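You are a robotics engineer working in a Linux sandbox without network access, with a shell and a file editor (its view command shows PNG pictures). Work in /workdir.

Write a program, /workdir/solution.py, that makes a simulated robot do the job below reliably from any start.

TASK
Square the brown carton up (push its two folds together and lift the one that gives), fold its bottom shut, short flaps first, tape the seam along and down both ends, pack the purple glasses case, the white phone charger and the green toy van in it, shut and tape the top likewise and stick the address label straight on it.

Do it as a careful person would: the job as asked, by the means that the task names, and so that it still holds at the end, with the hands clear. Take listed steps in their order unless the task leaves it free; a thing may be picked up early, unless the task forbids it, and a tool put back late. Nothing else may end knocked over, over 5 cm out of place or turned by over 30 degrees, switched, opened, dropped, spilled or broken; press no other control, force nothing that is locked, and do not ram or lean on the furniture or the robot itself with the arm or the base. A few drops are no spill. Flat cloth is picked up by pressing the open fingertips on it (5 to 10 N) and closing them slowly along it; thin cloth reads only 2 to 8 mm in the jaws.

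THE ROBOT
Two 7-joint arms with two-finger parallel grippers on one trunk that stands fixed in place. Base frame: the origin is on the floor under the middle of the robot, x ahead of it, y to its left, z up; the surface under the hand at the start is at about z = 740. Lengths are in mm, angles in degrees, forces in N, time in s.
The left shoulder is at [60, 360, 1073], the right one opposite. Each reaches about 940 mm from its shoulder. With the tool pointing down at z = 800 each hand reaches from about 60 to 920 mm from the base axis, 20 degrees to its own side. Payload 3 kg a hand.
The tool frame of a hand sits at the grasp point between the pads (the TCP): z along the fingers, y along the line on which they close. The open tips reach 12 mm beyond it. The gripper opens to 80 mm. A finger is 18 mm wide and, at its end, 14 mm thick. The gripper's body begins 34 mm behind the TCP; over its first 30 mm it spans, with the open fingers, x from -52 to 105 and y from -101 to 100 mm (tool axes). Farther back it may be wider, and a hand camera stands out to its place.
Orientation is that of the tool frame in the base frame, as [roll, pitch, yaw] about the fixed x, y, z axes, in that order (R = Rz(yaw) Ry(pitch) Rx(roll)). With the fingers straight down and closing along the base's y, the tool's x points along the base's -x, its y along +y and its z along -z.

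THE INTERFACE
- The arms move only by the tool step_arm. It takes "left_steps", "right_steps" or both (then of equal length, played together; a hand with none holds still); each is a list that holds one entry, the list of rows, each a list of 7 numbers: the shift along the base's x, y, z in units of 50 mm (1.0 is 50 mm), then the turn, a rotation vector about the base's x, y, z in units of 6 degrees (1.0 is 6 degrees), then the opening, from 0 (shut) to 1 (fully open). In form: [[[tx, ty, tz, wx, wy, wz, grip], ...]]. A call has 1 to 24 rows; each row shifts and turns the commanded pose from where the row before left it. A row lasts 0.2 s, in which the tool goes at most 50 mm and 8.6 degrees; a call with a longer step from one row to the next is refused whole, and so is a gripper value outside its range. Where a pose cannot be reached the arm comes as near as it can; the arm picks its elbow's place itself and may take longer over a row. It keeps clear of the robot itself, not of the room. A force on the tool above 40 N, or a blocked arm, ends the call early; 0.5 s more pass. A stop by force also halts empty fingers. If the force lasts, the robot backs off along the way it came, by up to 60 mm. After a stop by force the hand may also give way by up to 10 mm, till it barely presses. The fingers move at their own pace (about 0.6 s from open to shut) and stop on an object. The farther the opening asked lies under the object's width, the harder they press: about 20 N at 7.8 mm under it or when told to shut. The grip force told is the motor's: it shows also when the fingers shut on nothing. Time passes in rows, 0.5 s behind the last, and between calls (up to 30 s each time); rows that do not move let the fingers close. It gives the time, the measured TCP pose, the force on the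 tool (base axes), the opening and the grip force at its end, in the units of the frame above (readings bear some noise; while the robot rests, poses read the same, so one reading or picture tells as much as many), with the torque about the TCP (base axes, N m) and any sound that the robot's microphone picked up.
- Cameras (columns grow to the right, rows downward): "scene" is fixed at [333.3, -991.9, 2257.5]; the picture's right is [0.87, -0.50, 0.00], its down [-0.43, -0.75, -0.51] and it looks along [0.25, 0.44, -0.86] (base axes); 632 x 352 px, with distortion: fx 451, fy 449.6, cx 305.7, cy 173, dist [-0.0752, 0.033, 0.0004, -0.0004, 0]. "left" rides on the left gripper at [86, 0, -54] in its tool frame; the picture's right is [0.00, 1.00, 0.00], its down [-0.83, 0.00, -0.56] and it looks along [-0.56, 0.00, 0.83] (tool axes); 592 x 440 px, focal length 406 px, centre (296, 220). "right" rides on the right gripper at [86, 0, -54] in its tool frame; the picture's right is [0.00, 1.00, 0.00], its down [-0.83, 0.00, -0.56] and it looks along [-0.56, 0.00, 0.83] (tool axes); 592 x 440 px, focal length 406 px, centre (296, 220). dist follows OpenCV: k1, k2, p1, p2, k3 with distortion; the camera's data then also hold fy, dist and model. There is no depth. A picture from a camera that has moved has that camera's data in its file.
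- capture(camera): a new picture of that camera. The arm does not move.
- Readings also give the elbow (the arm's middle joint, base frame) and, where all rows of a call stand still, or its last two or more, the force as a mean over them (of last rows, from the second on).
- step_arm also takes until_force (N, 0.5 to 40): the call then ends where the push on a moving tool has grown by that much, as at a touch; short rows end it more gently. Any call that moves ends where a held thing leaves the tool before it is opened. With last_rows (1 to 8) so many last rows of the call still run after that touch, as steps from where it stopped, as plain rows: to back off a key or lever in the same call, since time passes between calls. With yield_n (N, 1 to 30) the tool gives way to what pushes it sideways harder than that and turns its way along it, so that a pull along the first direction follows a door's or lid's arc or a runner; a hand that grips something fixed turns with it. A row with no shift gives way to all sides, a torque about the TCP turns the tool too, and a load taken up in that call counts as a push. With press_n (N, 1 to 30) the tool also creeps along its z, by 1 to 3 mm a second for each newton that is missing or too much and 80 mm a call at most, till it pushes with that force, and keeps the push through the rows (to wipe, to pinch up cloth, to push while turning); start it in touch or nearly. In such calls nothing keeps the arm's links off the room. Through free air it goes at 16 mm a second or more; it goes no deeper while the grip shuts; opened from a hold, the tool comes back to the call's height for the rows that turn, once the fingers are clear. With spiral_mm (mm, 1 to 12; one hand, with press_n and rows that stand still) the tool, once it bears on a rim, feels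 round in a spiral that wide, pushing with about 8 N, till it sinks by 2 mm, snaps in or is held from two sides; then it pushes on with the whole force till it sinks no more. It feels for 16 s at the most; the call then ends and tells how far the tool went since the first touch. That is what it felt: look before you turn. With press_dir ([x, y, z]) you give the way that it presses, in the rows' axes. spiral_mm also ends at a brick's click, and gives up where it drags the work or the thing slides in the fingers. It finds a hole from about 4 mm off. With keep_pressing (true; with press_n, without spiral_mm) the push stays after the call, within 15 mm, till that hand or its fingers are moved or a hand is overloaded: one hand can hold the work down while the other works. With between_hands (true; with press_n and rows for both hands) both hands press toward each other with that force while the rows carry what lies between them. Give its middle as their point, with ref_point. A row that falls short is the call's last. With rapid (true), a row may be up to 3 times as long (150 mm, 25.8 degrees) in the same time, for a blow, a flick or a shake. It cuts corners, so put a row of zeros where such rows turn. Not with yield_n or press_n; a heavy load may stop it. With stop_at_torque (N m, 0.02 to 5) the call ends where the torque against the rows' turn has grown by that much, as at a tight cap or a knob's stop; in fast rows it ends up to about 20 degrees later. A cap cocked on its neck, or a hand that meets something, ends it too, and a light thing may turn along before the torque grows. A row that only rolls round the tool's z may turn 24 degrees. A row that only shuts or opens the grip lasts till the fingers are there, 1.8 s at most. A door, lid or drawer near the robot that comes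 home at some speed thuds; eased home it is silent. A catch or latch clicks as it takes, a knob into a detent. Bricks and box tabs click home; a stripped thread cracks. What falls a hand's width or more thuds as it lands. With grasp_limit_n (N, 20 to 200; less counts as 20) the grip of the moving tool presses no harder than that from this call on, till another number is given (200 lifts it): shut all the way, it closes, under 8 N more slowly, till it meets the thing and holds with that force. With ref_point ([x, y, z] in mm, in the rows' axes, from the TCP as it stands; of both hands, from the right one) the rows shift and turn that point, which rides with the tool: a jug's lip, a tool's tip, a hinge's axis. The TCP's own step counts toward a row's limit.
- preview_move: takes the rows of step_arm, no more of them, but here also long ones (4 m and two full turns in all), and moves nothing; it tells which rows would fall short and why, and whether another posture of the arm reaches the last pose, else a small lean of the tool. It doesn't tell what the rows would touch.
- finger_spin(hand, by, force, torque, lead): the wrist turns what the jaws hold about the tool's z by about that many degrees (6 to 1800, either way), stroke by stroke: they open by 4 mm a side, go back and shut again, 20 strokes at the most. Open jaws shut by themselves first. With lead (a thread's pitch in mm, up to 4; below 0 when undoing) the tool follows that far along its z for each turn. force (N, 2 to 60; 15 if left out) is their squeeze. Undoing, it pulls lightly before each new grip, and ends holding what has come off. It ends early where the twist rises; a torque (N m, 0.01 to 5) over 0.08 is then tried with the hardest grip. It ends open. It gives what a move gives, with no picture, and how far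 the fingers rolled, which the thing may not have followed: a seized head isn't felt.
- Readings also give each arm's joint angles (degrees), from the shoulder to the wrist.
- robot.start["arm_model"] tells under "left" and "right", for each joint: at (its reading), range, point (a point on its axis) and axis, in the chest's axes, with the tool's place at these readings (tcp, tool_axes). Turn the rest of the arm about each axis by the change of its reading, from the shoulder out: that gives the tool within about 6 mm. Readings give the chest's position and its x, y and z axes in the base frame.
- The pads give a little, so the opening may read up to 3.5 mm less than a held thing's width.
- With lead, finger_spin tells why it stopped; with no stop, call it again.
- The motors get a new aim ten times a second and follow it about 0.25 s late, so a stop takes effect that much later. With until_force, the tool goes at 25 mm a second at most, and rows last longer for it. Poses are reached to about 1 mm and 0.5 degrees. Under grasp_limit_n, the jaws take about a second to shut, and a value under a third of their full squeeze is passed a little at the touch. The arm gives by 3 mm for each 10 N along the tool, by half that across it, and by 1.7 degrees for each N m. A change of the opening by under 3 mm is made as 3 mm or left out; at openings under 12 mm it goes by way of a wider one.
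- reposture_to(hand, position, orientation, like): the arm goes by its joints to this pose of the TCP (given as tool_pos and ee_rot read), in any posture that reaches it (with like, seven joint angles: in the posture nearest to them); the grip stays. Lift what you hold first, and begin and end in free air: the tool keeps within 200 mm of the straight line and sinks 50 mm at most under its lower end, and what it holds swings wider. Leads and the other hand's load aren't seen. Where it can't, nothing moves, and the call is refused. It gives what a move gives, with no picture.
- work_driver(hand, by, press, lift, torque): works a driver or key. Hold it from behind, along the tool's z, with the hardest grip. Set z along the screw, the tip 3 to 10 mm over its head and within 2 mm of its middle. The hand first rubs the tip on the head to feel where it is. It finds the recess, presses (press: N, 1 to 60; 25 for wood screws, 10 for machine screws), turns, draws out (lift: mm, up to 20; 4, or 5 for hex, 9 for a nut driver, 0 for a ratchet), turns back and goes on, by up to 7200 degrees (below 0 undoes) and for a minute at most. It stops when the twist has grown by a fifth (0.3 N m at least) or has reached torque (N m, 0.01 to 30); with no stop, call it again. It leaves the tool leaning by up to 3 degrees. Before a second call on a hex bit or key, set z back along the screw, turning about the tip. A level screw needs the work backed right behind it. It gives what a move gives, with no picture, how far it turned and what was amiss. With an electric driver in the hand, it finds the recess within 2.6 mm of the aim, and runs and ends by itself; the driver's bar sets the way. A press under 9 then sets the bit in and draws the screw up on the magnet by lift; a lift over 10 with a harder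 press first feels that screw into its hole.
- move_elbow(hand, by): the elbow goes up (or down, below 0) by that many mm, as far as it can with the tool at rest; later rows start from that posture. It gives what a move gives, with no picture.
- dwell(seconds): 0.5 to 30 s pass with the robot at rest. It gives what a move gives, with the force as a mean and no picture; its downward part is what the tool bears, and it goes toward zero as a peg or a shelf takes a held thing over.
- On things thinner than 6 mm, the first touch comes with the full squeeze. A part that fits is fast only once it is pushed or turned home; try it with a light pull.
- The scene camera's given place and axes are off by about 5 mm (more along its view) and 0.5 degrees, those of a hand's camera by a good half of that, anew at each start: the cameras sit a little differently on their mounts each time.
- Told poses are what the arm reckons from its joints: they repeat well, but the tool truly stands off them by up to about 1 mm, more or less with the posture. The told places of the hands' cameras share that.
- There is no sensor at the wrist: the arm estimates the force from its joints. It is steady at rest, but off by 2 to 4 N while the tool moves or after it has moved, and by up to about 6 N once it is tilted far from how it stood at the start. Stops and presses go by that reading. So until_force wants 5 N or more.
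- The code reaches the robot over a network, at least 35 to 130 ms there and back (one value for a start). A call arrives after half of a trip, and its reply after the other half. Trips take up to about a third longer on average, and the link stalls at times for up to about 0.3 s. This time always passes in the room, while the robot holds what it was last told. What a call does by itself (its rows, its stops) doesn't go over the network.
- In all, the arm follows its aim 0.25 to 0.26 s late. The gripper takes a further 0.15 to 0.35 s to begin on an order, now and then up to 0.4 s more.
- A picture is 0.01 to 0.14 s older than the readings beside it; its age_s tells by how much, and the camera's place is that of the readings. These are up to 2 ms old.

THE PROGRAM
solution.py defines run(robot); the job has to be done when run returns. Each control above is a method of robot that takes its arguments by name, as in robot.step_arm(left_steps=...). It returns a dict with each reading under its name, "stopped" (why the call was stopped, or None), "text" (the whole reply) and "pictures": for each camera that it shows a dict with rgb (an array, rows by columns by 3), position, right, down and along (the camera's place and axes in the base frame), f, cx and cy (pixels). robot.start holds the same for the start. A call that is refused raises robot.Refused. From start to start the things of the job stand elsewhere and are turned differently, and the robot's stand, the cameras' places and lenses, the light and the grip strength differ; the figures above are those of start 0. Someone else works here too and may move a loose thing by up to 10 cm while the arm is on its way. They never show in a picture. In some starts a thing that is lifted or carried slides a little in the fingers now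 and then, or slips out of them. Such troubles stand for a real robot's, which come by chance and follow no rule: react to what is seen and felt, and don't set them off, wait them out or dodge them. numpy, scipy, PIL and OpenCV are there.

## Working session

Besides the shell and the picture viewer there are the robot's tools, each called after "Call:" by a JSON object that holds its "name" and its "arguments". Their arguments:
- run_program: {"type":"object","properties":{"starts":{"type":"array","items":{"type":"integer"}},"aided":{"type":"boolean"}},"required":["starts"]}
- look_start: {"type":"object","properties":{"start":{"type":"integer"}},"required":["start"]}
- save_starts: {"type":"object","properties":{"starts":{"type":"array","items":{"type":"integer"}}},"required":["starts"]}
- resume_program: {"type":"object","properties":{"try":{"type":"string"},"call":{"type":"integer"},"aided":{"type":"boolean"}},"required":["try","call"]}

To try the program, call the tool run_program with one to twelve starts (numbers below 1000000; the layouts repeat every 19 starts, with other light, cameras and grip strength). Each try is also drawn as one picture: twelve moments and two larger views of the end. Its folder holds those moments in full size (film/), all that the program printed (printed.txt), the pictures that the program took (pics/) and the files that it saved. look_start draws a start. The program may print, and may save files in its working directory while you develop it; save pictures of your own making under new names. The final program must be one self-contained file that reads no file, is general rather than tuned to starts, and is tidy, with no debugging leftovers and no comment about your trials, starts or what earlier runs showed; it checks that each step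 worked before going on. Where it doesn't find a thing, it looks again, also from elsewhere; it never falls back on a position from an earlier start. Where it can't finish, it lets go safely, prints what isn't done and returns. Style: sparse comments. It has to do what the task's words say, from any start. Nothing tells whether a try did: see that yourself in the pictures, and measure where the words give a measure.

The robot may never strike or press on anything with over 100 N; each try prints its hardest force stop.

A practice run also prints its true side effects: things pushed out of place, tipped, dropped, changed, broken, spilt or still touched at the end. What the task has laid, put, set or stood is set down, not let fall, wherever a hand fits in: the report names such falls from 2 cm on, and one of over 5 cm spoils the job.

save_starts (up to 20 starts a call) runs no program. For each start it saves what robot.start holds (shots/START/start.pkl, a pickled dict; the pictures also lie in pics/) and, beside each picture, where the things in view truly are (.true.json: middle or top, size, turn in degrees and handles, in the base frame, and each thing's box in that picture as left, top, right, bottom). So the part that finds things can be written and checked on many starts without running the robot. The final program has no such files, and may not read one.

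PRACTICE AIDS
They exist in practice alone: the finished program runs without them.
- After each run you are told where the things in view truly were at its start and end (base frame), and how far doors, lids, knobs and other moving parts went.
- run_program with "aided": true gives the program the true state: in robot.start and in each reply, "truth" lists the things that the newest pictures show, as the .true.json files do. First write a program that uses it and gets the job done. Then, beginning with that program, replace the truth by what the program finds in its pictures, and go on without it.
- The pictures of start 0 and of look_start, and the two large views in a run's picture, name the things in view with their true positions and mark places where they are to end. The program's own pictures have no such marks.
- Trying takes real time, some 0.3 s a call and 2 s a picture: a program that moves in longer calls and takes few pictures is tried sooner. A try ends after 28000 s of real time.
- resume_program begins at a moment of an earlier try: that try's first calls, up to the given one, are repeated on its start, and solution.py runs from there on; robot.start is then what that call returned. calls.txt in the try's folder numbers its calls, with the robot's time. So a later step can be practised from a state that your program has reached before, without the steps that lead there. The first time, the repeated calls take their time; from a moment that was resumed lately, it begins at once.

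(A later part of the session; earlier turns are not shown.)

```bash
cd /workdir; sed -n 1,470p src/p4_job.py
```

```text
# ---------------------------------------------------------------- the job

GUN_GRIP, GUN_ROLLER, GUN_TIP = vec(-74, -27, 29), vec(107.5, -61, 29), vec(115, -61, 0)
GUN_GAP, GUN_HOLD = 23, down(-X, 5)
WHITE_THINGS = (LABEL, VAN, CHARGER)
OVER_FLAPS = LOW_RIM + FLAP + 60
LOOKOUTS = ({'left': (536, 110, 1176), 'right': (536, -430, 1176)}, {'left': (600, -40, 1100), 'right': (600, -600, 1100)},
            {'left': (600, 270, 1100), 'right': (600, -250, 1100)})


def on_flap(hinge, out, angle, camera, r=66, gap=None, lean=0):
    """Fingers astride a flap that stands up from its hinge, bent outward by the angle."""
    d = Z * cos(angle) + out * sin(angle)
    return hinge + r * d, frame(-d * cos(lean) - camera * sin(lean), camera), gap


def on_short_flaps(middle, shear, turn=0, bends=(0, 0), lift=0, r=66, gap=None):
    """Both hands astride the short bottom flaps of the standing carton."""
    G = rot(Z, turn - max(0, shear - 90) / 2)
    out, along = G @ level(shear), G @ level(shear + 90)
    return [on_flap(at(middle, HIGH_RIM + lift) + s * (LONG / 2 * G @ Y + BOARD / 2 * out - 28 * along),
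                    s * out, bend, s * along, r, gap) for s, bend in zip((1, -1), bends)]


def on_long_flap(h, pose, angle, r=66, gap=None):
    out = SIDE[h] * level(pose[2] + 90)
    return on_flap(at(pose, LOW_RIM + BOARD) + HALF_SHORT * out, out, angle, -level(pose[2]), r, gap)


def on_gun(pose, rear=0):
    return placed(GUN_GRIP - rear * X, pose), rot(Z, pose[2]) @ GUN_HOLD


def handy(pose):
    """The gun's pose, moved toward the right arm as far as its reach needs."""
    p, R = on_gun(pose)
    return pose + within_reach('right', p, R, 15) - p


class Strip:
    """One strip of tape. The gun is led by its roller's axle: x along the seam, z above the carton's top, and its pitch."""
    FAR, NEAR = LONG / 2 + BOARD, -LONG / 2 - BOARD

    def __init__(self, arms, middle, G):
        self.arms, self.middle, self.G, self.roller = arms, middle, G, GUN_ROLLER

    def gun(self, x, z, pitch, y=0, sag=0):
        axes = self.G @ np.column_stack([(cos(pitch), 0, -sin(pitch)), (sin(pitch), 0, cos(pitch)), -Y])
        return self.middle + self.G @ vec(x, y, z) + axes @ (GUN_GRIP - self.roller), axes @ rot(Z, sag) @ GUN_HOLD

    def lead(self, *points, **options):
        self.arms.move('right', *(self.gun(*point) for point in points), **options)

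    def approach(self):
        """Keeps close over the table, so that the gun cannot fall far."""
        low = TABLE + 26 - self.middle[2]
        self.lead((self.FAR + 10, low, 60, -340), (self.FAR + 40, low, 85, -180), (self.FAR + 22, -50, 85), step=25, turn=5)

    def withdraw(self):
        self.lead((self.FAR + 40, -20, 85), (self.FAR + 40, -20, 85, -180), (self.FAR + 10, -20, 60, -340))

    def up_far_end(self):
        """A weak grip gives way to the roller's push, so the hand goes on pressing deeper as it rises."""
        a, far = self.arms, self.FAR
        weak, hanging = np.clip((33 - a.now['right_grasp_force']) / 10, 0, 1.2), a.force('right')[2]
        for wall in far + vec(1, -3, -8) - 9 * weak:
            a.heard = ''
            self.lead((far + 15, -50, 80), step=8)
            self.lead((wall + 4, -45, 80), (wall, -42, 80), (wall - 6 * weak, -23, 80), step=4)
            if a.heard.endswith('rip'):
                break
            self.lead((far + 20, -23, 80), step=8)
        else:
            raise Trouble('the tape did not take')
        a.heard = ''
        self.lead((wall + 1 - 11 * weak, -4, 80), (far + 4 - 8 * weak, 8, 80), (far + 3, 22, 83), (far - 7, 24, 87),
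                  (far - 7, 17, 87), step=5, turn=3)
        a.bear_down('right', hanging + 8)
        height = a.p('right')[2] - self.gun(far - 7, 0, 87)[0][2]
        self.lead((far - 55, height, 85), step=6)
        # What stands out above the usual height has slid through the fingers.
        self.roller = GUN_ROLLER + np.clip(height - 14, 0, 14) * X

    def along_and_down(self):
        near = self.NEAR
        self.lead((self.FAR - 100, 9.5, 45), (0, 7.5, 32), step=8, turn=4)
        self.lead((near + 5, 7.5, 32), step=10)
        self.lead((near - 3, 9, 29), (near - 10, 8, 25), (near - 15, 4, 21), (near - 16, -3, 17), (near - 14, -7, 17),
                  step=4, turn=3)
        self.lead((near - 7, -9, 17), (near - 7, -31, 17), step=6)

    def cut(self, snug):
        """Tips the blade onto the near end. A gap wider than snug tells how far the gun sags between the fingers."""
        a, near = self.arms, self.NEAR
        a.heard = ''
        for pitch, z, depth in ((35, -35, 5), (48, -38, 5), (53, -38, 6), (58, -38, 7), (62, -38, 9), (62, -38, 13)):
            sag = np.clip((a.gap('right') - snug - .2) / .3, 0, 9)
            self.lead((near + depth - max(12, 27 * cos(112 - pitch)), z, pitch, 0, sag), step=6, turn=3)
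            if a.heard.endswith('snap'):
                self.lead((near - 35, -42, pitch), step=6)
                return self.lead((near - 40, 45, 60), (near + 20, 70, 40, -260))
        raise Trouble('the tape was not cut')


class Job:
    def __init__(self, robot):
        self.robot, self.arms = robot, Arms(robot)
        self.calibration, self.pose = {}, {}
        self.table = self.near_edge = self.site = self.seam = self.gun_home = None
        self.busy, self.lifted, self.tumbled, self.loads, self.carriers = set(), set(), set(), {}, ()

    # ------------------------------------------------------------ looking

    def view(self, h):
        picture = self.robot.capture(camera=h)['pictures'][h]
        if h not in self.calibration:
            self.calibration[h] = calibrate(picture)
        return View(picture, self.calibration[h])

    def look_from(self, poses, over=None):
        self.arms.go(**{h: self.arms.path(h, p, R, 80, over) + [(None, None, 80, 2)] for h, (p, R, *_) in poses.items()})
        return [self.view(h) for h in poses]

    def apart_from_its_like(self, shape, views):
        parts = [part for other in WHITE_THINGS if shape in WHITE_THINGS and other is not shape and other.name in self.pose
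                 for part in other.parts(self.pose[other.name])]
        return [v.without(parts) for v in views] if parts else views

    def find(self, shape, views):
        score, pose = shape.search(self.apart_from_its_like(shape, views), self.table, self.pose.get(shape.name))
        found = score > (.5 if shape in self.tumbled else .68)
        if found:
            self.pose[shape.name] = pose
        return found

    def look_round(self, places):
        return self.look_from({h: (p, DOWN) for h, p in places.items() if h not in self.busy}, 1100)

    def hunt(self, shape):
        """Looks all over the table. What isn't seen may have tumbled, and may fit its shape less well from then on."""
        for places in LOOKOUTS:
            with suppress(Trouble):
                if self.find(shape, self.look_round(places)):
                    return
        self.tumbled.add(shape)
        raise Trouble(f'the {shape.name} is not to be seen')

    def close_in(self, shape, hover, over=None):
        """Looks at a thing from the poses that hover gives for its pose, till it is where it was expected."""
        for _ in range(5):
            before = self.pose[shape.name]
            if not self.find(shape, self.look_from(hover(before), over)):
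                self.hunt(shape)
                if np.hypot(*(self.pose[shape.name][:2] - before[:2])) < 20:
                    self.tumbled.add(shape)
                continue
            change = self.pose[shape.name][:3] - before[:3]
            if np.hypot(*change[:2]) < 20 and abs(wrap(change[2], 180)) < 15:
                return self.pose[shape.name]
        raise Trouble(f'the {shape.name} could not be located')

    def watch(self, shape, top, hands=HANDS, apart=150):
        """Looks at the carton from above its sides; gives its middle on the table and its axes."""
        def hover(pose):
            return {h: (at(pose, top + 240) + vec(-30, SIDE[h] * apart, 0), down(SIDE[h] * Y, 5)) for h in hands}

        pose = self.close_in(shape, hover, top + 60)
        return at(pose, 0), rot(Z, pose[2])

    def others(self, *skip, **carton):
        things = {name: pose for name, pose in self.pose.items() if name in BULK and name not in skip}
        return {**things, **{kind + ' carton': pose for kind, pose in carton.items()}}

    def survey(self):
        views = self.look_round(LOOKOUTS[0])
        self.table = cv2.convexHull(np.float32(np.vstack([v.table() for v in views])))
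        for shape in (LYING, GUN, LABEL, CASE, VAN, CHARGER):
            if not self.find(shape, views):
                self.hunt(shape)
        self.near_edge = next(x for x in range(400, 800) if inside(self.table, (x, -150)) > 0)
        label = self.pose['label']
        beside = min(label[1] - k * sin(label[2]) for k in (57, 200))
        self.site = vec(max(648, self.near_edge + 88), np.clip(beside - 160, -205, -130), 0)
        # At a distant site the tape gun reaches the far end only if the seam is turned toward its arm.
        self.seam = max(-18, .3 * (648 - self.site[0]))

    # ------------------------------------------------------------ carrying things

    def lower(self, h, p, margin=10):
        self.arms.move(h, (p + margin * Z,), step=25)
        return self.arms.move(h, (p - 8 * Z,), step=5, until_force=6)

    def holds(self, h, width):
        return abs(self.arms.gap(h) - width + 1) < max(5, .42 * width)

    def take(self, h, p, R, width, gap, lift):
        """Feels its way down to a grasp and lifts the thing; False, with the hand drawn back, where it isn't there."""
        a = self.arms
        blocked = a.move(h, (p,), until_force=12)
        if not blocked:
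            a.shut(h)
        if not blocked and self.holds(h, width):
            self.loads[h] = p, R, width, gap, lift
            self.busy.add(h)
            a.move(h, (p - lift * R[:, 2],), step=18)
            if self.holds(h, width):
                return True
        self.release(h, gap, max(0, (a.p(h) - p) @ R[:, 2] + lift) + 20)
        return False

    def put(self, h, p=None, R=None, over=None):
        """Sets the hand's load down at this grasp pose, or where it came from."""
        *source, _, gap, lift = self.loads[h]
        p, R = source if p is None else (p, R)
        self.arms.travel(h, p - lift * R[:, 2], R, over=over)
        self.lower(h, p)
        self.release(h, gap, lift)

    def release(self, h, gap, by):
        self.loads.pop(h, None)
        self.busy.discard(h)
        self.arms.back_off(h, by, gap)

    def pick(self, item, others, packing, over):
        """Takes an item in the left hand and gives its pose and the style of the grasp; None where there is no room."""
        a = self.arms

        def plan(pose):
            return item.best_grasp(pose, others, packing, azimuth('left', a.R('left')))

        for _ in range(4):
            pose = self.close_in(item.shape, lambda q: {'left': item.hover(*plan(q)[1:])}, over)
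            room, pose, style = plan(pose)
            if room < (3 if packing else -2):
                return None
            p, R = item.grasp(pose, *style)
            a.travel('left', p - 60 * R[:, 2], R, item.gap)
            if self.take('left', p, R, item.width, item.gap, 55):
                return pose, style
        raise Trouble(f'the {item.name} could not be picked up')

    def park(self, item, others, least_y, over):
        grasp = self.pick(item, others, False, over)
        if grasp:
            spot = item.best_spot(*grasp, {**others, 'open carton': at(self.site, self.seam)}, self.table, least_y)
            self.put('left', *item.grasp(spot, *grasp[1]), over)
            self.pose[item.name] = spot
        return bool(grasp)

    def clear_table(self):
        """Puts the things to pack out of the way of the work on the carton."""
        carton = self.pose['carton']
        fixed = self.others(*(item.name for item in ITEMS))
        taken = place_to_open(carton, fixed, self.near_edge)
        opened = place_to_open(vec(*taken[:2], -90, taken[3]), fixed, self.near_edge)
        least_y = max(folds(taken)[0][1] + 145, folds(opened)[0][1] + 145, self.site[1] + 215)
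        for _ in range(3):
            left = [item for item in ITEMS if placed(item.top, self.pose[item.name])[:, 1].min() < least_y - 5]
            if not left:
                return
            for item in sorted(left, key=lambda item: -self.pose[item.name][1]):
                self.park(item, self.others(item.name, flat=carton), least_y, TABLE + 130)
        raise Trouble('the table could not be cleared')

    # ------------------------------------------------------------ squaring the carton up

    def look_at_folds(self):
        return self.close_in(LYING, lambda q: {h: (at(p, TABLE + 190), R) for h, (p, R, _) in zip(HANDS, on_folds(q, squeeze=-10))},
                             TABLE + 150)

    def drag(self, goal):
        """Slides the flat carton under the right hand's fingertips."""
        a = self.arms

        def hover(q):
            return {'right': (at(q, TABLE + 330) - 110 * X, DOWN)}

        a.travel('left', vec(560, 200, 1050), down(Y), 80, TABLE + 190)
        pose = self.close_in(LYING, hover, TABLE + 150)
        a.travel('right', at(pose, TABLE + 45), down(level(pose[2] - 90)))
        a.move('right', (at(pose, TABLE + 20),), step=6)
        a.move('right', (at(pose + (goal - pose) * 1.03, TABLE + 20),), step=8)
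        a.move('right', (at(a.p('right'), TABLE + 150),), step=25)
        self.pose['carton'] = goal

    def open_carton(self):
        """Pushes the folds together and lifts the right one, so that the carton stays a little open."""
        a = self.arms
        for _ in range(8):
            goal = place_to_open(self.pose['carton'], self.others(), self.near_edge)
            if np.hypot(*(goal - self.pose['carton'])[:2]) > 5:
                self.drag(goal)
            pose = self.look_at_folds()
            if room_at_folds(pose, self.others()) < 2:
                continue
            pose[3] = pose[3] if pose[3] > 5 else 2
            a.both([[(p + 40 * Z, R, gap) for p, R, gap in on_folds(pose, squeeze=-10)]])
            if a.both([on_folds(pose, squeeze=-10)], until_force=13):
                continue
            if askew(pose):
                a.both([on_folds(pose, squeeze=4)], step=4)
                way = [on_folds(vec(*pose[:2], turn, pose[3]), squeeze=4) for turn in np.linspace(pose[2], -90, 6)[1:]]
                pose[2] = -90
                a.both(way + [on_folds(pose, squeeze=-10)], step=8, turn=3)
                continue
            a.both([on_folds(pose, squeeze=15 if pose[3] < 6 else 6)], step=4)
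            a.both([on_folds(pose, *s) for s in ((6, 15), (10, 13), (15, 9), (20, 7)) if s[0] > pose[3]], step=3)
            rise = (30, 5, 12), (40, 4, 15), (50, 3, 19), (60, 3, 21), (67, 3, 21)
            fall = (55, 2, 21), (40, 1, 20), (28, 0, 18), (21, -3, 14), (17, -8, 10), (17, -20, 8)
            a.both([on_folds(pose, *s) for s in rise + fall], step=9)
            self.pose['carton'] = pose + np.r_[at(level(pose[2]) * SHORT / 2 * (cos(18) - cos(pose[3])), 0), 18 - pose[3]]
            if self.look_at_folds()[3] > 13:
                return
        raise Trouble('the carton did not open')

    def stand_up(self):
        """Takes the upper bottom flap, stands the carton on its top flaps and brings it to the site."""
        a = self.arms
        pose = self.pose['carton']
        left, _, u = folds(pose)
        w = np.cross(Z, u)
        hinge = left + (SHORT * cos(pose[3]) + 110) * u + (SHORT * sin(pose[3]) + 2) * Z - 50 * w

        def pitched(angle):
            return frame(w * cos(angle) - Z * sin(angle), u)

        R = pitched(45)
        p = hinge - 54 * w + (4 + max(0, 18 - pose[3]) * 2) * Z
        a.go(left=a.path('left', self.site + vec(-60, 400, 1150), down(Y, 5), 80, 1000),
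             right=a.path('right', p - 50 * w + 80 * Z, R, 50, p[2] + 130) + [(p - 45 * w,)])
        a.move('right', (p,), step=10)
        a.move('right', (hinge - 72 * R[:, 2], R, 0, 5), (None, None, 0, 4), step=10)
        if not self.holds('right', 6.5):
            raise Trouble('the fingers missed the bottom flap')
        end, way, self.carriers = hinge + 15 * w - 30 * u, [], ('right',)
        self.lifted.add('carton')
        for r in (20, 45, 60, 75, 90):
            R = pitched(max(r, 45))
            height = TABLE + 2 + 185 * sin(r) + 66 * cos(r) + (8 if r < 90 else 25)
            way.append((at(hinge + (end - hinge) * r / 90, height) - 70 * R[:, 2], R))
        a.move('right', *way, step=20, turn=5)
        middle = self.upright_site()
        grip = middle + SHORT / 2 * level(28 - 90) + vec(BOARD / 2, 10, HIGH_RIM + BOARD + 66)
        a.move('right', (grip + 28 * Z, down(-Y)), step=20, turn=4)
        a.move('right', (grip + 14 * Z,), step=20)
        a.move('right', (grip - 16 * Z,), step=5, until_force=6)
        self.carriers = ()
        if not self.holds('right', 6.5):
            raise Trouble('the carton slipped out of the fingers')
        a.back_off('right', 150, 30)
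        a.reposture('right', middle + vec(-30, -260, 1240), down(-Y, 5))
        self.pose['carton'] = np.r_[middle[:2], -90, 27]

    def erect(self):
        if 'carton' in self.lifted:
            views = self.look_round(LOOKOUTS[0])
            (standing_fit, upright), (lying_fit, flat) = (shape.search(views, self.table) for shape in (STANDING, LYING))
            if max(standing_fit, lying_fit) < .6:
                raise Trouble('the carton is not to be seen')
            self.pose['carton'] = upright if standing_fit > lying_fit else flat
            if standing_fit > lying_fit:
                return
        self.open_carton()
        self.stand_up()

    def upright_site(self):
        return vec(max(640, self.near_edge + 108), self.site[1], 0)

    def square(self):
        """Shears the standing carton past square by its short flaps, so that it stays square."""
        a = self.arms
        for _ in range(3):
            self.watch(STANDING, HIGH_RIM + FLAP, apart=210)
            pose = self.pose['carton']
            turn, shear = pose[2] + 90, pose[3]
            a.go(**{h: a.path(h, *w) for h, w in zip(HANDS, on_short_flaps(pose, shear, turn, r=135, gap=44))})
            a.both([on_short_flaps(pose, shear, turn)], step=25)
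            a.shut(*HANDS)
            if all(self.holds(h, 5) for h in HANDS):
                break
            a.both([[(None, None, 44, 4)] * 2, on_short_flaps(pose, shear, turn, r=135)], step=25)
        else:
            raise Trouble('the fingers missed the short flaps')
        middle, start = self.upright_site(), at(pose, 0)
        way = [on_short_flaps(start + (middle - start) * k, shear + (90 - shear) * k, turn * (1 - k), (6, 6), 4)
               for k in np.linspace(0, 1, 5)]
        way += [on_short_flaps(middle, s, 0, (6, 6), 4) for s in (105, 120, 135, 120, 105, 90.5)]
        way += [on_short_flaps(middle, 90.5, 0, bends) for bends in ((6, 6), (25, 20), (48, 35), (70, 45), (50, 22), (30, 0))]
        a.both(way, step=12, turn=5)
        if not all(self.holds(h, 5) for h in HANDS):
            raise Trouble('a short flap slipped out of the fingers')

    # ------------------------------------------------------------ folding

    def tuck(self, h, hinge, out, R, deepest):
        """Bends a short flap that stands between the fingers inward, past flat, so that it stays down."""
        def pushing(angle, r, lean=0):
            G = rot(np.cross(out, Z), lean)
            contact = hinge + r * (Z * cos(angle) - out * sin(angle)) + BOARD / 2 * (out * cos(angle) + Z * sin(angle))
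            return contact + G @ (12 * Z - out * (20 if angle <= 90 else 14)), G @ R, 40 if angle <= 90 else 0

        past = [pushing(*s) for s in ((100, 41), (115, 41), (128, 42), (145, 42), (160, 42, 8), (171, 44, 15)) if s[0] <= deepest]
        self.arms.move(h, (*pushing(8, 54), 4), *(pushing(angle, 54) for angle in (20, 40, 60, 75, 90)), step=8)
        self.arms.move(h, (*pushing(93, 41), 5), *past, step=6, turn=4)
        self.arms.move(h, *past[::-1], (hinge - 54 * out + 52 * Z,), (hinge - 20 * out + 130 * Z,), step=15)

    def fold_bottom_short_flaps(self):
        """Tucks each short flap while the other hand steadies the carton, then turns the seam to run along x."""
        a = self.arms
        self.square()
        middle = at(self.upright_site(), HIGH_RIM)
        hinge = middle + vec(-28, -HALF_LONG, 0)
        a.move('right', (hinge + vec(0, 8, 66), down(X), 16, 3))
        self.tuck('right', hinge, -Y, down(X), 171)
        near = middle + vec(-HALF_SHORT, 0, BOARD)
        a.move('right', *(on_flap(near - 95 * Y, -X, 0, -Y, r, 40, 25) for r in (130, 68)), (None, None, 0, 6), step=30)
        if not self.holds('right', 5):
            raise Trouble('the fingers missed the near flap')
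        hinge = middle + vec(28, HALF_LONG, 0)
        a.move('left', *(on_short_flaps(middle, 90, 0, (bend, 0))[0] for bend in (15, 0)), step=12)
        a.move('left', (hinge + vec(0, -8, 66), DOWN, 16, 3))
        self.tuck('left', hinge, Y, DOWN, 171)
        a.move('left', (self.site + vec(-20, 260, 1060), down(Y), 40))
        a.move('right', (None, None, 36, 4), on_flap(near, -X, 0, -Y), (None, None, 0, 6), step=25)
        way = []
        for k in np.linspace(0, 1, 7):
            G, c = rot(Z, k * (90 + self.seam)), middle + k * (at(self.site, HIGH_RIM) - middle)
            way.append(on_flap(c + G @ vec(-HALF_SHORT, 0, BOARD + (2 if k < 1 else 0)), -G @ X, 0, -G @ Y))
        a.move('right', *way, step=15, turn=5)
        if not self.holds('right', 5):
            raise Trouble('the near flap slipped out of the fingers')
        self.busy.add('right')
        self.pose['carton'] = np.r_[self.site[:2], self.seam, 0, 0]

    def fold_long_flaps(self, shape, rim, shift=0):
        """Folds the left flap while the right hand steadies the carton, and bears down on it while the right is folded."""
        a, held = self.arms, 'right' in self.busy
        if not held:
            self.watch(shape, rim + FLAP)
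        pose = self.pose['carton']
        middle, G, starts = at(pose, rim), rot(Z, pose[2]), dict(zip(HANDS, pose[3:]))

        def pushing(h, angle, r):
            out = SIDE[h] * G @ Y
            R = down(out, -30)
            contact = (middle + BOARD * Z + HALF_SHORT * out + (shift if h == 'left' else 0) * G @ X
                       + r * (Z * cos(angle) - out * sin(angle)) + BOARD / 2 * (out * cos(angle) + Z * sin(angle)))
            return contact - R @ vec(-9 if angle < 60 else 9, 0, 12), R, 50

        arc = (-25, 76), (0, 72), (20, 66), (40, 60), (59, 56), (75, 40), (90, 40)
        for h in HANDS if held else sorted(HANDS, key=starts.get, reverse=True):
            if h in self.busy:
                self.release(h, max(30, a.gap(h)), 70)
            lead = []
            if starts[h] < -20:
                p, R, gap = pushing(h, starts[h], FLAP)
                lead = [(p + 18 * R[:, 2] + k * SIDE[h] * G @ Y, R, gap) for k in (16, 0)]
            p, R, gap = lead[0] if lead else pushing(h, *arc[0])
            a.travel(h, at(p, middle[2] + 130) + 15 * SIDE[h] * G @ Y, R, gap)
            a.move(h, (p,), step=25)
            a.move(h, *lead[1:], *(pushing(h, *s) for s in arc), step=9)
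            a.bear_down(h)
        a.both([[pushing(h, *s) for h in HANDS] for s in ((75, 40), (59, 56), (40, 66), (30, 110))], step=15)
        self.pose['carton'] = np.r_[pose[:3], 47, 47]
        self.watch(shape, rim + BOARD)
        if min(self.pose['carton'][3:]) < 30:
            raise Trouble('the long flaps stand open')
```

```bash
cd /workdir; sed -n 470,993p src/p4_job.py | head -330
```

```text
    def fold_bottom_long_flaps(self):
        self.fold_long_flaps(BOTTOM_UP, HIGH_RIM)

    def slide_carton(self, h, to, bend):
        """Takes the open carton by the long flap on that hand's side and slides it to this place."""
        a = self.arms
        for _ in range(3):
            self.watch(OPEN_BOX, LOW_RIM + FLAP)
            pose = self.pose['carton']
            splay = -pose[3 + HANDS.index(h)]
            a.travel(h, *on_long_flap(h, pose, splay, 125, 44), over=1040)
            if not a.move(h, on_long_flap(h, pose, splay), until_force=12):
                a.shut(h)
            if self.holds(h, 5):
                pose[:3] = at(to, self.seam)
                return a.move(h, on_long_flap(h, pose, bend), step=8, turn=3)
            a.back_off(h, 70, 44)
        raise Trouble('the fingers missed the long top flap')

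    def fold_top_short_flaps(self):
        """The left hand holds the carton by its long flap while the right bends the short flaps in and holds them down."""
        a = self.arms
        self.slide_carton('left', self.site, 60)
        _, right, *short = self.pose['carton'][3:]
        middle, G = at(self.site, LOW_RIM), rot(Z, self.seam)
        along, across, R = G @ X, G @ Y, down(-G @ Y)
        for out, angle in zip((along, -along), short):
            hinge = middle + HALF_LONG * out + 25 * across
            top = hinge - 70 * sin(angle) * out
            a.move('right', (top + 130 * Z, R, 50), (top + 66 * Z,), step=30)
            self.tuck('right', hinge, out, R, 128)
        p = middle - 62 * across + (BOARD / 2 + 13) * Z
        a.move('right', (p + 110 * Z, down(-across, 12), 80), (p + 50 * Z,), step=30)
        a.move('right', (p,), step=8)
        a.move('left', on_long_flap('left', self.pose['carton'], 48), step=8, turn=4)
        a.back_off('left', 50, 30)
        self.busy.add('right')
        self.pose['carton'] = np.r_[self.site[:2], self.seam, -48, right]

    def fold_top_long_flaps(self):
        self.fold_long_flaps(SHUT_BOX, LOW_RIM, -70)

    # ------------------------------------------------------------ taping

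    def find_gun(self):
        def hover(pose):
            p, R = on_gun(pose)
            return {'right': (p + R @ vec(25, 0, -170), R)}

        return self.close_in(GUN, hover, 1000)

    def grip_gun(self, pose, rear=0):
        p, R = on_gun(pose, rear)
        self.arms.move('right', (p - 60 * R[:, 2], R, 50))
        if not self.take('right', p, R, GUN_GAP, 50, 0):
            return False
        self.gun_home = pose if self.gun_home is None else self.gun_home
        self.loads['right'] = *on_gun(handy(self.gun_home), rear), GUN_GAP, 50, 130
        return True

    def slide_gun(self, pose, goal):
        """Slides the gun over the table, held as far back on its handle as the reach needs."""
        rear = next((r for r in range(0, 100, 5) if min(reach_left('right', *on_gun(q, r)) for q in (pose, goal)) > 8), 100)
        if self.grip_gun(pose, rear):
            self.arms.move('right', on_gun(goal, rear), step=10, turn=3)
            self.release('right', 50, 130)
            self.pose['tape gun'] = goal

    def take_gun(self):
        """Tips the gun up on its nose to lift it, as it could sag if held level; gives how it first lay in the hand."""
        for _ in range(5):
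            pose = self.find_gun()
            (p, R), nose = on_gun(pose), placed(GUN_TIP, pose)
            if reach_left('right', p, R) < 5:
                self.slide_gun(pose, handy(pose))
            elif self.grip_gun(pose):
                looks = self.view('right').handle_width(), self.arms.gap('right')
                tips = [rot(level(pose[2] + 90), pitch) for pitch in range(5, 56, 5)]
                way = [(within_reach('right', nose + T @ (p - nose), T @ R, 15), T @ R) for T in tips]
                self.arms.move('right', *way, (way[-1][0] + 16 * Z,), step=20)
                return looks
        raise Trouble('the tape gun could not be picked up')

    def return_gun(self):
        self.put('right')
        for _ in range(2):
            pose = self.find_gun()
            if np.hypot(*(pose - self.gun_home)[:2]) < 15 and abs(wrap(pose[2] - self.gun_home[2])) < 10:
                break
            self.slide_gun(pose, self.gun_home)
        self.gun_home = None

    def bring_gun(self, strip):
        """Takes the gun to the far end, and takes it anew if it has slipped on the way; gives the fingers' gap."""
        for regrips_left in (2, 1, 0):
            width, snug = self.take_gun()
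            strip.approach()
            if not regrips_left or abs(self.view('right').handle_width() - width) < .16 * width:
                return snug
            strip.withdraw()
            self.put('right')

    def tape(self, shape, rim):
        """Lays one strip up the far end, along the seam and down the near end, while the left hand holds the flaps down."""
        a, top = self.arms, rim + 1.5 * BOARD
        if self.gun_home is not None:
            self.restore_gun(shape)
        middle, G = self.watch(shape, top)
        middle, along, across = at(middle, top), G @ X, G @ Y
        span = middle - (80 - max(0, self.near_edge + 95 - middle[0])) * along
        a.go(left=a.path('left', span + 100 * Z, down(-along), 80), right=[(a.p('right') - 130 * Y,)])
        a.move('left', (span + 7 * Z,), step=10)
        a.bear_down('left')
        self.busy.add('left')
        strip = Strip(a, middle, G)
        snug = self.bring_gun(strip)
        strip.up_far_end()
        R = down(across, -45)
        p = middle + 62 * across - R @ vec(9, 0, 12)
        a.move('left', (a.p('left') + 30 * Z,), (a.p('left') + 130 * across + 70 * Z,),
               (p + 30 * across + 60 * Z, R, 80), (p + 6 * Z,), step=25)
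        a.move('left', (p - 4 * Z,), step=4)
        a.bear_down('left', 18)
        strip.along_and_down()
        torn = 'snap' in a.heard
        strip.cut(snug)
        self.return_gun()
        self.release('left', 80, 70)
        self.pose['carton'] = np.r_[self.pose['carton'][:3], 88, 88]
        self.check_tails(middle, G)
        self.watch(shape, top)
        if torn or min(self.pose['carton'][3:]) < 72:
            raise Trouble('the tape tore' if torn else 'the tape does not hold the flaps shut')

    def check_tails(self, middle, G):
        """Looks at both end walls for the tape, which is redder than the card beside it."""
        ends = {'left': -G @ X, 'right': G @ X}
        views = self.look_from({h: (middle + 150 * out + 60 * SIDE[h] * Y + 90 * Z, down(out)) for h, out in ends.items()},
                               middle[2] + 90)
        for view, out in zip(views, ends.values()):
            wall = middle + (LONG / 2 + BOARD) * out
            tape, card = (view.redness(wall + block((0,), ys, (-14, -20, -26, -32)) @ G.T) for ys in ((-8, 0, 8), (-62, -50, 50, 62)))
            if tape - card < .08:
                raise Trouble('the tape does not run down both ends')

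    def tape_bottom(self):
        self.tape(BOTTOM_UP, HIGH_RIM)

    def tape_top(self):
        self.tape(SHUT_BOX, LOW_RIM)

    # ------------------------------------------------------------ after the gun has slipped

    def spot_gun(self, carton):
        """The way in which the gun lies, and its pose."""
        def look(p, camera):
            return self.look_from({'right': (p + 200 * camera, down(camera))}, 1100)[0].without(carton)

        for p, camera in (((740, -430, 1170), -X), ((770, -300, 1100), -Y), ((700, -620, 1100), Y)):
            score, handle = ANY_HANDLE.search([look(vec(p), camera)], self.table)
            if score > .3:
                views = [look(at(handle, 1120), camera) for camera in (-X, -Y)]
                return max((lie.match(views, handle, handle[2] + turn) for lie in LIES for turn in (0, 180)),
                           key=lambda match: match[0])[1:]
        raise Trouble('the tape gun is not to be seen')

    def seize_gun(self, p, R):
        self.arms.travel('right', p - 70 * R[:, 2], R, 60, 1060)
        self.take('right', p, R, GUN_GAP, 60, 0)
        return self.loads.pop('right', None)

    def drag_gun(self, lie, pose, goal):
        """Draws the gun into the open and, unless the hand has to lean for it, turns it there."""
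        room, p, R = best_hold(lie, pose, self.others('tape gun', shut=self.pose['carton']))
        if room < -10:
            raise Trouble('the tape gun lies where it cannot be taken')
        if self.seize_gun(p, R):
            start, end = (placed(vec(-35, 0, 0), q) for q in (pose, goal))
            end[0] -= 0 if R[2, 2] < -.99 else 60
            turn = azimuth('right', rot(Z, goal[2] - pose[2]) @ R) - azimuth('right', R) if R[2, 2] < -.99 else 0
            way = [(p + vec(0, min(0, end[1] - start[1]), 2),)]
            way += [(end + rot(Z, k) @ (p - start) + 2 * Z, rot(Z, k) @ R) for k in np.linspace(0, turn, 13)]
            self.arms.move('right', *way, step=15, turn=6)
            self.release('right', 60, 130)

    def tip_gun(self, lie, pose):
        """Leans the gun that stands on edge over, till it settles on its plate."""
        p, R = on_fallen_gun(lie, pose, -135)
        if self.seize_gun(p, R):
            way = [(at(p, max(p[2] + k / 8, TABLE - 20 + 1.85 * k)), rot(level(pose[2]), -k * np.sign(lie.roll)) @ R)
                   for k in (10, 20, 30, 40)]
            self.arms.move('right', *way, step=10, turn=4)
            self.release('right', 76, 130)

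    def flip_gun(self, lie, pose):
        """Lets the upturned gun hang from a light grip on its handle's end, and lays it down on its other side."""
        a, d = self.arms, level(pose[2])
        p, R = on_fallen_gun(lie, pose, -168, 0)
        if not self.seize_gun(p, R):
            return
        try:
            top = p + 130 * d + 310 * Z
            a.move('right', (None, None, 0, 4), (p + 30 * d + 110 * Z,), (top,), step=15, grasp_limit_n=20)
            a.move('right', *a.path('right', top, down(-d)), (top + 70 * d, down(-d, -50)), turn=6)
            arc = [(at(p, TABLE + 30 * sin(k) + 292 * cos(k)) + (285 - 310 * sin(k)) * d, down(-d, .6 * k - 54))
                   for k in range(15, 90, 10)]
            a.move('right', *arc, step=15, turn=5)
            self.lower('right', at(a.p('right'), TABLE + 30), 8)
            self.release('right', 60, 130)
        finally:
            a.move('right', (None,), grasp_limit_n=200)

    def restore_gun(self, carton):
        """Lays the gun ready to be taken again, however it has come to lie."""
        goal = vec(self.near_edge + 205, self.site[1] - 440, 0)
        for _ in range(8):
            lie, pose = self.spot_gun(carton.parts(self.pose['carton']))
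            straight = abs(wrap(pose[2])) < 25
            if lie.roll == 0 and straight and pose[1] < goal[1] + 120 and reach_left('right', *on_gun(pose, 90)) > 8:
                self.pose['tape gun'] = at(pose, wrap(pose[2]))
                return
            if not straight or np.hypot(*(pose - goal)[:2]) > 50:
                self.drag_gun(lie, pose, goal)
            else:
                (self.flip_gun if lie.roll == 180 else self.tip_gun)(lie, pose)
        raise Trouble('the tape gun could not be laid ready again')

    # ------------------------------------------------------------ packing

    def turn_over(self):
        """Takes the carton between both hands by its long walls and rolls it onto its taped bottom."""
        a = self.arms
        middle, G = self.watch(BOTTOM_UP, HIGH_RIM + BOARD)
        shy_of_label = np.clip(self.site[0] + 175 - self.pose['label'][0], 0, 25)
        start, end = at(middle, TABLE + 112), at(self.site, TABLE + 76) - shy_of_label * X

        def hug(centre, G, roll, squeeze=7):
            lean = np.interp(roll, (0, 70, 110, 180), (12, 0, 0, -13))
            camera, corner, poses = G @ rot(Y, roll) @ -Z, -9 if lean > 0 else 9, []
            for s in (1, -1):
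                out = s * G @ Y
                R = frame(camera * sin(lean) - out * cos(lean), camera)
                contact = centre + (HALF_SHORT + BOARD / 2 - squeeze) * out + corner * camera
                poses.append((contact - R @ vec(corner, 0, 12), R, 80))
            return poses

        a.both([[(p + 230 * Z, down(SIDE[h] * Y, -25)) for h, (p, _, _) in zip(HANDS, hug(start, G, 0, -70))],
                hug(start + 70 * Z, G, 0, -45), hug(start + 40 * Z, G, 0, -12), hug(start, G, 0, -12)])
        free = a.force('left') - a.force('right')
        a.both([hug(start, G, 0)], step=5)
        high, self.carriers = at(middle, TABLE + 205), HANDS
        a.both([hug(high, G, 0)], step=15)
        if (a.force('left') - a.force('right') - free)[1] < 12:
            raise Trouble('the carton is not held between the hands')
        way = []
        for roll in range(10, 181, 10):
            k = roll / 180
            way.append(hug(high + at(end - start, 0) * k, rot(Z, self.pose['carton'][2] * (1 - k) + self.seam * k), roll))
        a.both(way, step=20, turn=6)
        G = rot(Z, self.seam)
        a.both([hug(end + 12 * Z, G, 180)], step=20)
        a.both([hug(end - 2 * Z, G, 180), hug(end - Z, G, 180, -10)], step=4)
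        self.carriers = ()
        a.both([hug(end + 30 * Z, G, 180, -70), hug(end + 200 * Z, G, 180, -110)])
        a.both([[(at(end, 1120) + vec(-30, s * 260, 0), down(-s * Y)) for s in (1, -1)]])
        self.pose['carton'] = np.r_[end[:2], self.seam, 0, 0, 0, 0]

    def spread_top(self):
        """Bends both long top flaps outward to make room for the hand."""
        a = self.arms
        for _ in range(3):
            middle, G = self.watch(OPEN_BOX, LOW_RIM + FLAP)
            angles = self.pose['carton'][3:5]
            if max(angles) < -35:
                return

            def pushing(angle, r, lift=0):
                poses = []
                for s, k in zip((1, -1), np.broadcast_to(angle, 2)):
                    out = s * G @ Y
                    R = down(out, -12)
                    contact = (at(middle, LOW_RIM + BOARD + lift) + HALF_SHORT * out + r * (Z * cos(k) + out * sin(k))
                               + BOARD / 2 * (Z * sin(k) - out * cos(k)))
                    poses.append((contact - R @ vec(9, 0, 12), R, 0))
                return poses

            first = np.minimum(-angles - 12, 20)
            a.both([pushing(first, 66, 80), pushing(first, 66)], step=25)
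            a.both([pushing(k, 62) for k in (25, 45, 65, 82, 97, 75, 50, 35)] + [pushing(35, 62, 70)], step=12)
            self.pose['carton'][3:5] = -48
        raise Trouble('the top flaps do not stay open')

    def within(self, x, z):
        """The left hand in the open carton. It is nearly as long, so it has to tilt to reach far off the middle."""
        pose, tilt = self.pose['carton'], np.interp(x, (-23, -18, 0), (14, 6, 0))
        return placed(vec(x - 2.5, -7, z), pose), rot(level(pose[2] + 90), tilt) @ down(level(pose[2] - 90), Item.LEAN)

    def along_carton(self, item):
        return at(self.pose[item.name][:2] - self.pose['carton'][:2], 0) @ level(self.pose['carton'][2])

    def shift_carton(self, to):
        if np.hypot(*(self.pose['carton'][:2] - to[:2])) > 45:
            self.slide_carton('right', to, 48)
            self.arms.back_off('right', 70, 30)

    def fetch(self, item):
        """Takes an item as it is to go in. One that lies too close to something is first put elsewhere."""
        def others():
            return self.others(item.name, open=self.pose['carton'])

        for _ in range(3):
            self.shift_carton(self.site)
            if self.pick(item, others(), True, OVER_FLAPS):
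                return
            for away in (0, 110):
                self.shift_carton(self.site - away * Y)
                if self.park(item, others(), self.site[1] + 200, OVER_FLAPS):
                    break
        raise Trouble(f'there is no room to take the {item.name}')

    def set_in(self, item, x):
        """Sets an item down in the carton, this far from its middle."""
        a = self.arms
        self.fetch(item)
        self.lifted.add(item.name)
        a.move('left', (at(a.p('left'), OVER_FLAPS),))
        self.watch(OPEN_BOX, LOW_RIM + FLAP, ('right',), 280)
        a.travel('left', *self.within(0, OVER_FLAPS - TABLE))
        p, R = self.within(x, 0)
```

```bash
cd /workdir; sed -n 800,993p src/p4_job.py
```

```text
        tilt = angle_between(R, a.R('left'))
        height = BOARD + item.grip * cos(tilt) + item.width / 2 * sin(tilt)
        if not a.move('left', self.within(0, height + 40), self.within(x, height + 18), (p + (height + 10) * Z,),
                      step=10, turn=3, until_force=10):
            self.lower('left', p + height * Z)
        elif a.p('left')[2] > p[2] + height + 45:
            raise Trouble(f'the {item.name} does not go in')
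        self.release('left', item.gap - (0 if x else 10), 22)

    def push_aside(self, item, end):
        """Lowers the shut fingers beside an item in the carton and opens them, which pushes it toward that end."""
        a, z, x = self.arms, 39, -18.5 * end - 1.5
        a.move('left', self.within(0, 75), (*self.within(x, 75), 0, 5), step=20, turn=4)
        if a.move('left', self.within(x, z), step=10, until_force=10):
            z = max(z, a.p('left')[2] + 4 - TABLE)
            a.move('left', self.within(x, z))
        a.move('left', (None, None, 54, 5), (*self.within(5 * end - 1, z), 54), (None, None, 80, 4),
               (*self.within(0, z + 12), 60), step=6)

    def look_in(self, item):
        """Whether the item is seen in the carton."""
        a = self.arms
        if a.p('left')[2] < LOW_RIM:
            a.move('left', (*self.within(0, 95), 80), step=30)
        p, R = self.within(0, OVER_FLAPS + 30 - TABLE)
        a.travel('left', p + 220 * Y, R, 80, OVER_FLAPS)
        self.watch(OPEN_BOX, LOW_RIM + FLAP, ('right',), 280)
        views = self.apart_from_its_like(item.shape, self.look_from({'left': self.within(0, OVER_FLAPS + 30 - TABLE)}))
        carton = self.pose['carton']
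        guesses = [np.r_[placed(vec(x, y, 0), carton)[:2], carton[2] + turn]
                   for x in range(-90, 91, 20) for y in (-35, 0, 35) for turn in range(0, 360, 45)]
        guesses.sort(key=lambda q: -item.shape.score(views, q))
        score, pose = max((item.shape.fit(views, q) for q in guesses[:4]), key=lambda fit: fit[0])
        if score > .45:
            self.pose[item.name] = pose
        return score > .45

    def pack(self, item, x):
        """Packs an item in the carton's middle or, set down at x on a short flap, at that end."""
        end = np.sign(x)
        if item.name in self.lifted and self.look_in(item):
            end = abs(end) * np.sign(self.along_carton(item))
        else:
            self.set_in(item, x)
        for _ in range(2):
            if end:
                self.push_aside(item, end)
            if not self.look_in(item):
                raise Trouble(f'the {item.name} is not seen in the carton')
            if not end or self.along_carton(item) * end > item.width / 2 + 40:
                return

    def pack_case(self):
        self.pack(ITEMS[0], -23)

    def pack_charger(self):
        self.pack(ITEMS[1], -18 * np.sign(self.along_carton(ITEMS[0])))

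    def pack_van(self):
        self.pack(ITEMS[2], 0)

    # ------------------------------------------------------------ labelling

    def label_pinch(self, pose, z):
        """The pose that holds the label's near third bent up, the rest lying at this pose and height."""
        d = level(pose[2])
        R = frame(d * cos(50) - Z * sin(50), np.cross(Z, d))
        return at(pose, z) - 19 * d - 35 * R[:, 2], R

    def peel_label(self):
        a = self.arms

        def hover(pose):
            d = level(pose[2])
            return {'left': (at(pose, TABLE + 215) - 110 * d, down(-d))}

        pose = self.close_in(LABEL, hover, TABLE + 215)
        d = level(pose[2])
        p, R = self.label_pinch(pose, TABLE + 75.5)
        astride = at(pose, TABLE + 74) - 41 * d - 12 * R[:, 2]
        a.move('left', (astride - 25 * d + 110 * Z, R, 28), (astride - 25 * d + 45 * Z,))
        if a.move('left', (astride - 25 * d,), (astride,), until_force=12):
            raise Trouble('something is in the way to the label')
        a.move('left', (p, R, 0, 6), (None, None, 0, 4))
        a.move('left', (p - 10 * d + 40 * Z,), step=6)
        a.move('left', (p - 50 * d + 150 * Z,), step=12)
        if LABEL.score([self.view('left')], pose) > .5:
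            raise Trouble('the label did not come off its feeder')
        self.busy.add('left')

    def stick_label(self):
        a = self.arms
        top = LOW_RIM + 1.5 * BOARD
        middle, G = self.watch(SHUT_BOX, top, ('right',), 200)
        along, across = G @ X, G @ Y
        centre = at(middle, top) - 13 * along - 43 * across
        p, R = self.label_pinch(np.r_[centre[:2], self.pose['carton'][2]], top + 1)
        press = down(along, -18)

        def pressing(x, y, z):
            return centre + G @ vec(x, y, z) - press @ vec(9, 0, 12), press

        if 'left' in self.busy:
            a.go(left=[(p + 12 * along + 110 * Z, R)], right=a.path('right', *pressing(90, -160, 170), 80))
            a.move('left', (p + 14 * along + 62 * Z,), step=15)
            a.move('left', (p + 10 * along + 25 * Z,), (p,), step=5)
            a.move('right', pressing(90, -68, 110), pressing(70, -68, 50), pressing(46, -68, 8), step=30)
            a.move('right', pressing(46, -68, -5), step=4)
            self.busy.discard('left')
            a.move('left', (None, None, 14, 4), (p - 8 * along - 8 * Z,), (p - 60 * along - 8 * Z,), step=4)
            a.move('left', (p - 90 * along + 60 * Z,), (p + vec(-90, 260, 120),))
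            a.move('right', pressing(46, -68, 25), step=15)
        else:
            a.go(left=[(at(middle, 1100) + 300 * Y,)], right=a.path('right', *pressing(42, 0, 100), 30))
        for x in (42, 4, -22, -44):
            a.move('right', (*pressing(x, 0, 25), 30), pressing(x, 0, 6), step=20)
            a.move('right', pressing(x, 0, -5), (None, None, None, 2), pressing(x, 0, 6), pressing(x, 0, 25), step=5)
        self.pose['label'] = np.r_[centre[:2], self.pose['carton'][2]]
        self.watch(STUCK_LABEL, top)
        if abs(wrap(self.pose['label'][2] - self.pose['carton'][2], 180)) > 6:
            raise Trouble('the label is askew')

    # ------------------------------------------------------------ the whole

    def steps(self):
        return (('find the things', self.survey), ('make room', self.clear_table), ('open the carton', self.erect),
                ('square it and fold its short bottom flaps', self.fold_bottom_short_flaps),
                ('fold its long bottom flaps', self.fold_bottom_long_flaps), ('tape the bottom', self.tape_bottom),
                ('turn the carton over', self.turn_over), ('spread its top flaps', self.spread_top),
                ('pack the case', self.pack_case), ('pack the charger', self.pack_charger), ('pack the van', self.pack_van),
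                ('fold the short top flaps', self.fold_top_short_flaps), ('fold the long top flaps', self.fold_top_long_flaps),
                ('tape the top', self.tape_top), ('peel the label off', self.peel_label),
                ('stick the label on', self.stick_label))

    def loaded(self, h):
        return h in self.loads and self.arms.gap(h) > 10

    def put_back(self, h):
        a = self.arms
        with suppress(Trouble):
            clear = at(a.p(h), max(a.p(h)[2], 1000) + 60)
            a.move(h, (clear,), (clear + SIDE[h] * max(0, 260 - SIDE[h] * (clear - self.site)[1]) * Y,), step=25)
            return self.put(h, over=TABLE + 230)
        with suppress(Trouble):
            if self.loaded(h):
                p, R, *_ = self.loads[h]
                a.reposture(h, p - 280 * R[:, 2], R)
                self.put(h)

    def let_go(self):
        """Sets down what the hands hold, but for the label, and lifts them clear. Nothing is let fall."""
        a = self.arms
        with suppress(Trouble):
            if self.carriers:
                a.go(**{h: [(a.p(h) - 150 * Z,)] for h in self.carriers}, until_force=7)
        self.carriers = ()
        for h in HANDS[::-1]:
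            if self.loaded(h):
                self.put_back(h)
            if self.loaded(h):
                continue
            with suppress(Trouble):
                if h in self.busy and h not in self.loads and a.gap(h) < 1.5:
                    a.back_off(h, 60)
                else:
                    self.release(h, min(80, a.gap(h) + 25), 60)
            with suppress(Trouble):
                a.move(h, (at(a.p(h), max(a.p(h)[2], 1100)),), step=30)
            with suppress(Trouble):
                if h not in self.busy and a.p(h)[2] > 1050:
                    a.reposture(h, vec(LOOKOUTS[0][h]) + SIDE[h] * 60 * Y, DOWN)

    def attempt(self, step):
        """Gives a step six tries; where all fail, tells what went wrong."""
        for _ in range(6):
            try:
                return step()
            except Trouble as why:
                trouble = why
                self.let_go()
            if self.loads:
                break
        return trouble


def run(robot):
    job = Job(robot)
    steps = job.steps()
    for i, (_, step) in enumerate(steps):
        trouble = job.attempt(step)
        if trouble:
            print(f'Stopped: {trouble}. Not done:', ', '.join(name for name, _ in steps[i:]))
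            return
    print('The carton is packed, taped and labelled.')
```

```bash
cd /workdir; cat dev/lg; grep -n "see \|FAILED\|==" runs/053_start170/log.txt | head -80
```

```text
#!/usr/bin/env python3
"""lg RUNGLOB [stage[,stage]|-] [q]   ; '-' = summary only"""
import sys,glob,re
for d in sorted(glob.glob(f'/workdir/runs/{sys.argv[1]}*')):
    print('#',d.split('/')[-1]); L=open(d+'/log.txt').read().split('\n'); want=sys.argv[2].split(',') if sys.argv[2:] else None; cur=None; last=''
    if want==['last']: want=[[l.split()[1] for l in L if l.startswith('== ') and 'done' not in l][-1]]
    for i,l in enumerate(L):
        if l.startswith('== ') and not l.startswith('== done'): cur=l.split()[1]
        if 'q' not in sys.argv[3:]: l=re.sub(r' q-?\d+(,-?\d+){6}','',l)
        l=re.sub(r'stopped in row (\d+) \((\w+) hand\): the force on the tool changed.*','TOUCH',l).replace('-0,','0,').replace('-0 ','0 ')
        if want==['-']:
            if l.startswith('FAILED') or 'stopped' in l or 'reach' in l: print(cur,l[:220])
            elif l.startswith('== done'): last+=' %s:%s'%(l.split()[2],l.split()[4])
            elif l.startswith('   see') and float(re.search(r' (-?\d\.\d\d) ',l)[1])<.78: print(cur,l[:150])
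        elif want is None or cur in want: print(l[:210])
    if last: print(last)
1:== survey
3:   see carton 0.94 [ 720.5 -348.9  -80.9    2.3] true |  0.5s
4:   see tape gun 0.99 [ 864.3 -652.8  153. ] true |  0.1s
5:   see label 0.85 [889.5  64.6  -0.2] true ([892.0, 64.0, 815.0], -90.0, 0) 0.1s
6:   see glasses case 0.84 [761.2 -32.1  20.4] true ([759.0, -34.0, 758.0], 22.0, 0) 0.1s
7:   see toy van 0.89 [734.1 140.7  64.7] true ([735.0, 140.0, 759.0], 68.0, 0) 0.1s
8:   see charger 0.00 None true ([594.0, -55.0, 754.0], 34.0, 0) 0.0s
10:   see charger 0.00 None true ([594.0, -55.0, 754.0], 34.0, 0) 0.0s
12:   see charger 0.18 [584.3 -61.8 157. ] true ([594.0, -55.0, 754.0], 34.0, 0) 0.1s
14:   see charger 0.76 [601.5 -61.2 124.3] true ([594.0, -55.0, 754.0], 34.0, 0) 0.1s
15:== done survey call 12 real 10:01:18 site [ 670. -130.    0.] edge 582
16:== clear_table
18:   see glasses case 0.95 [758.9 -33.6  22.3] true ([759.0, -34.0, 758.0], 22.0, 0) 0.0s
29:   see charger 0.03 [500.4 -53.9 155.1] true ([594.0, -55.0, 754.0], 34.0, 0) 0.0s
31:   see charger 0.00 [530.8 -46.5 150.4] true ([594.0, -55.0, 754.0], 34.0, 0) 0.0s
33:   see charger 0.15 [585.5 -60.   18.8] true ([594.0, -55.0, 754.0], 34.0, 0) 0.1s
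35:   see charger 0.79 [601.8 -61.1 122.8] true ([594.0, -55.0, 754.0], 34.0, 0) 0.1s
37:   see charger 0.10 [493.3 -51.3  42.6] true ([594.0, -55.0, 754.0], 34.0, 0) 0.1s
39:   see charger 0.00 [531.6 -47.2 160. ] true ([594.0, -55.0, 754.0], 34.0, 0) 0.0s
41:   see charger 0.21 [586.3 -61.2 149.5] true ([594.0, -55.0, 754.0], 34.0, 0) 0.1s
43:   see charger 0.81 [601.9 -61.3 124.6] true ([594.0, -55.0, 754.0], 34.0, 0) 0.0s
45:   see charger 0.03 [504.7 -49.4 160.8] true ([594.0, -55.0, 754.0], 34.0, 0) 0.0s
47:   see charger 0.00 [530.  -70.4 165.4] true ([594.0, -55.0, 754.0], 34.0, 0) 0.0s
49:   see charger 0.56 [595.3 -61.3 126.6] true ([594.0, -55.0, 754.0], 34.0, 0) 0.1s
51:   see charger 0.05 [533.4 -14.8 122.8] true ([594.0, -55.0, 754.0], 34.0, 0) 0.0s
53:   see charger 0.54 [594.6 -60.8 128. ] true ([594.0, -55.0, 754.0], 34.0, 0) 0.0s
55:   see charger 0.05 [533.7 -14.8 126. ] true ([594.0, -55.0, 754.0], 34.0, 0) 0.0s
57:   see charger 0.60 [595.6 -60.8 126.8] true ([594.0, -55.0, 754.0], 34.0, 0) 0.0s
58:FAILED the charger could not be located
66:   see charger 0.06 [535.7 -15.5 127.4] true ([594.0, -55.0, 754.0], 34.0, 0) 0.0s
68:   see charger 0.57 [595.5 -60.8 126.3] true ([594.0, -55.0, 754.0], 34.0, 0) 0.0s
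70:   see charger 0.00 [540.6 -11.6 126.9] true ([594.0, -55.0, 754.0], 34.0, 0) 0.0s
72:   see charger 0.57 [595.6 -60.6 125.7] true ([594.0, -55.0, 754.0], 34.0, 0) 0.0s
74:   see charger 0.00 [538.8 -13.  126.6] true ([594.0, -55.0, 754.0], 34.0, 0) 0.0s
76:   see charger 0.61 [596.9 -61.1 122.5] true ([594.0, -55.0, 754.0], 34.0, 0) 0.0s
78:   see charger 0.45 [595.7 -61.3 124.2] true ([594.0, -55.0, 754.0], 34.0, 0) 0.1s
80:   see charger 0.60 [596.  -60.6 124.2] true ([594.0, -55.0, 754.0], 34.0, 0) 0.0s
82:   see charger 0.05 [533.4 -62.5 126.8] true ([594.0, -55.0, 754.0], 34.0, 0) 0.0s
84:   see charger 0.59 [596.1 -60.4 123. ] true ([594.0, -55.0, 754.0], 34.0, 0) 0.0s
85:FAILED the charger could not be located
93:   see charger 0.54 [596.1 -60.6 124.4] true ([594.0, -55.0, 754.0], 34.0, 0) 0.0s
```

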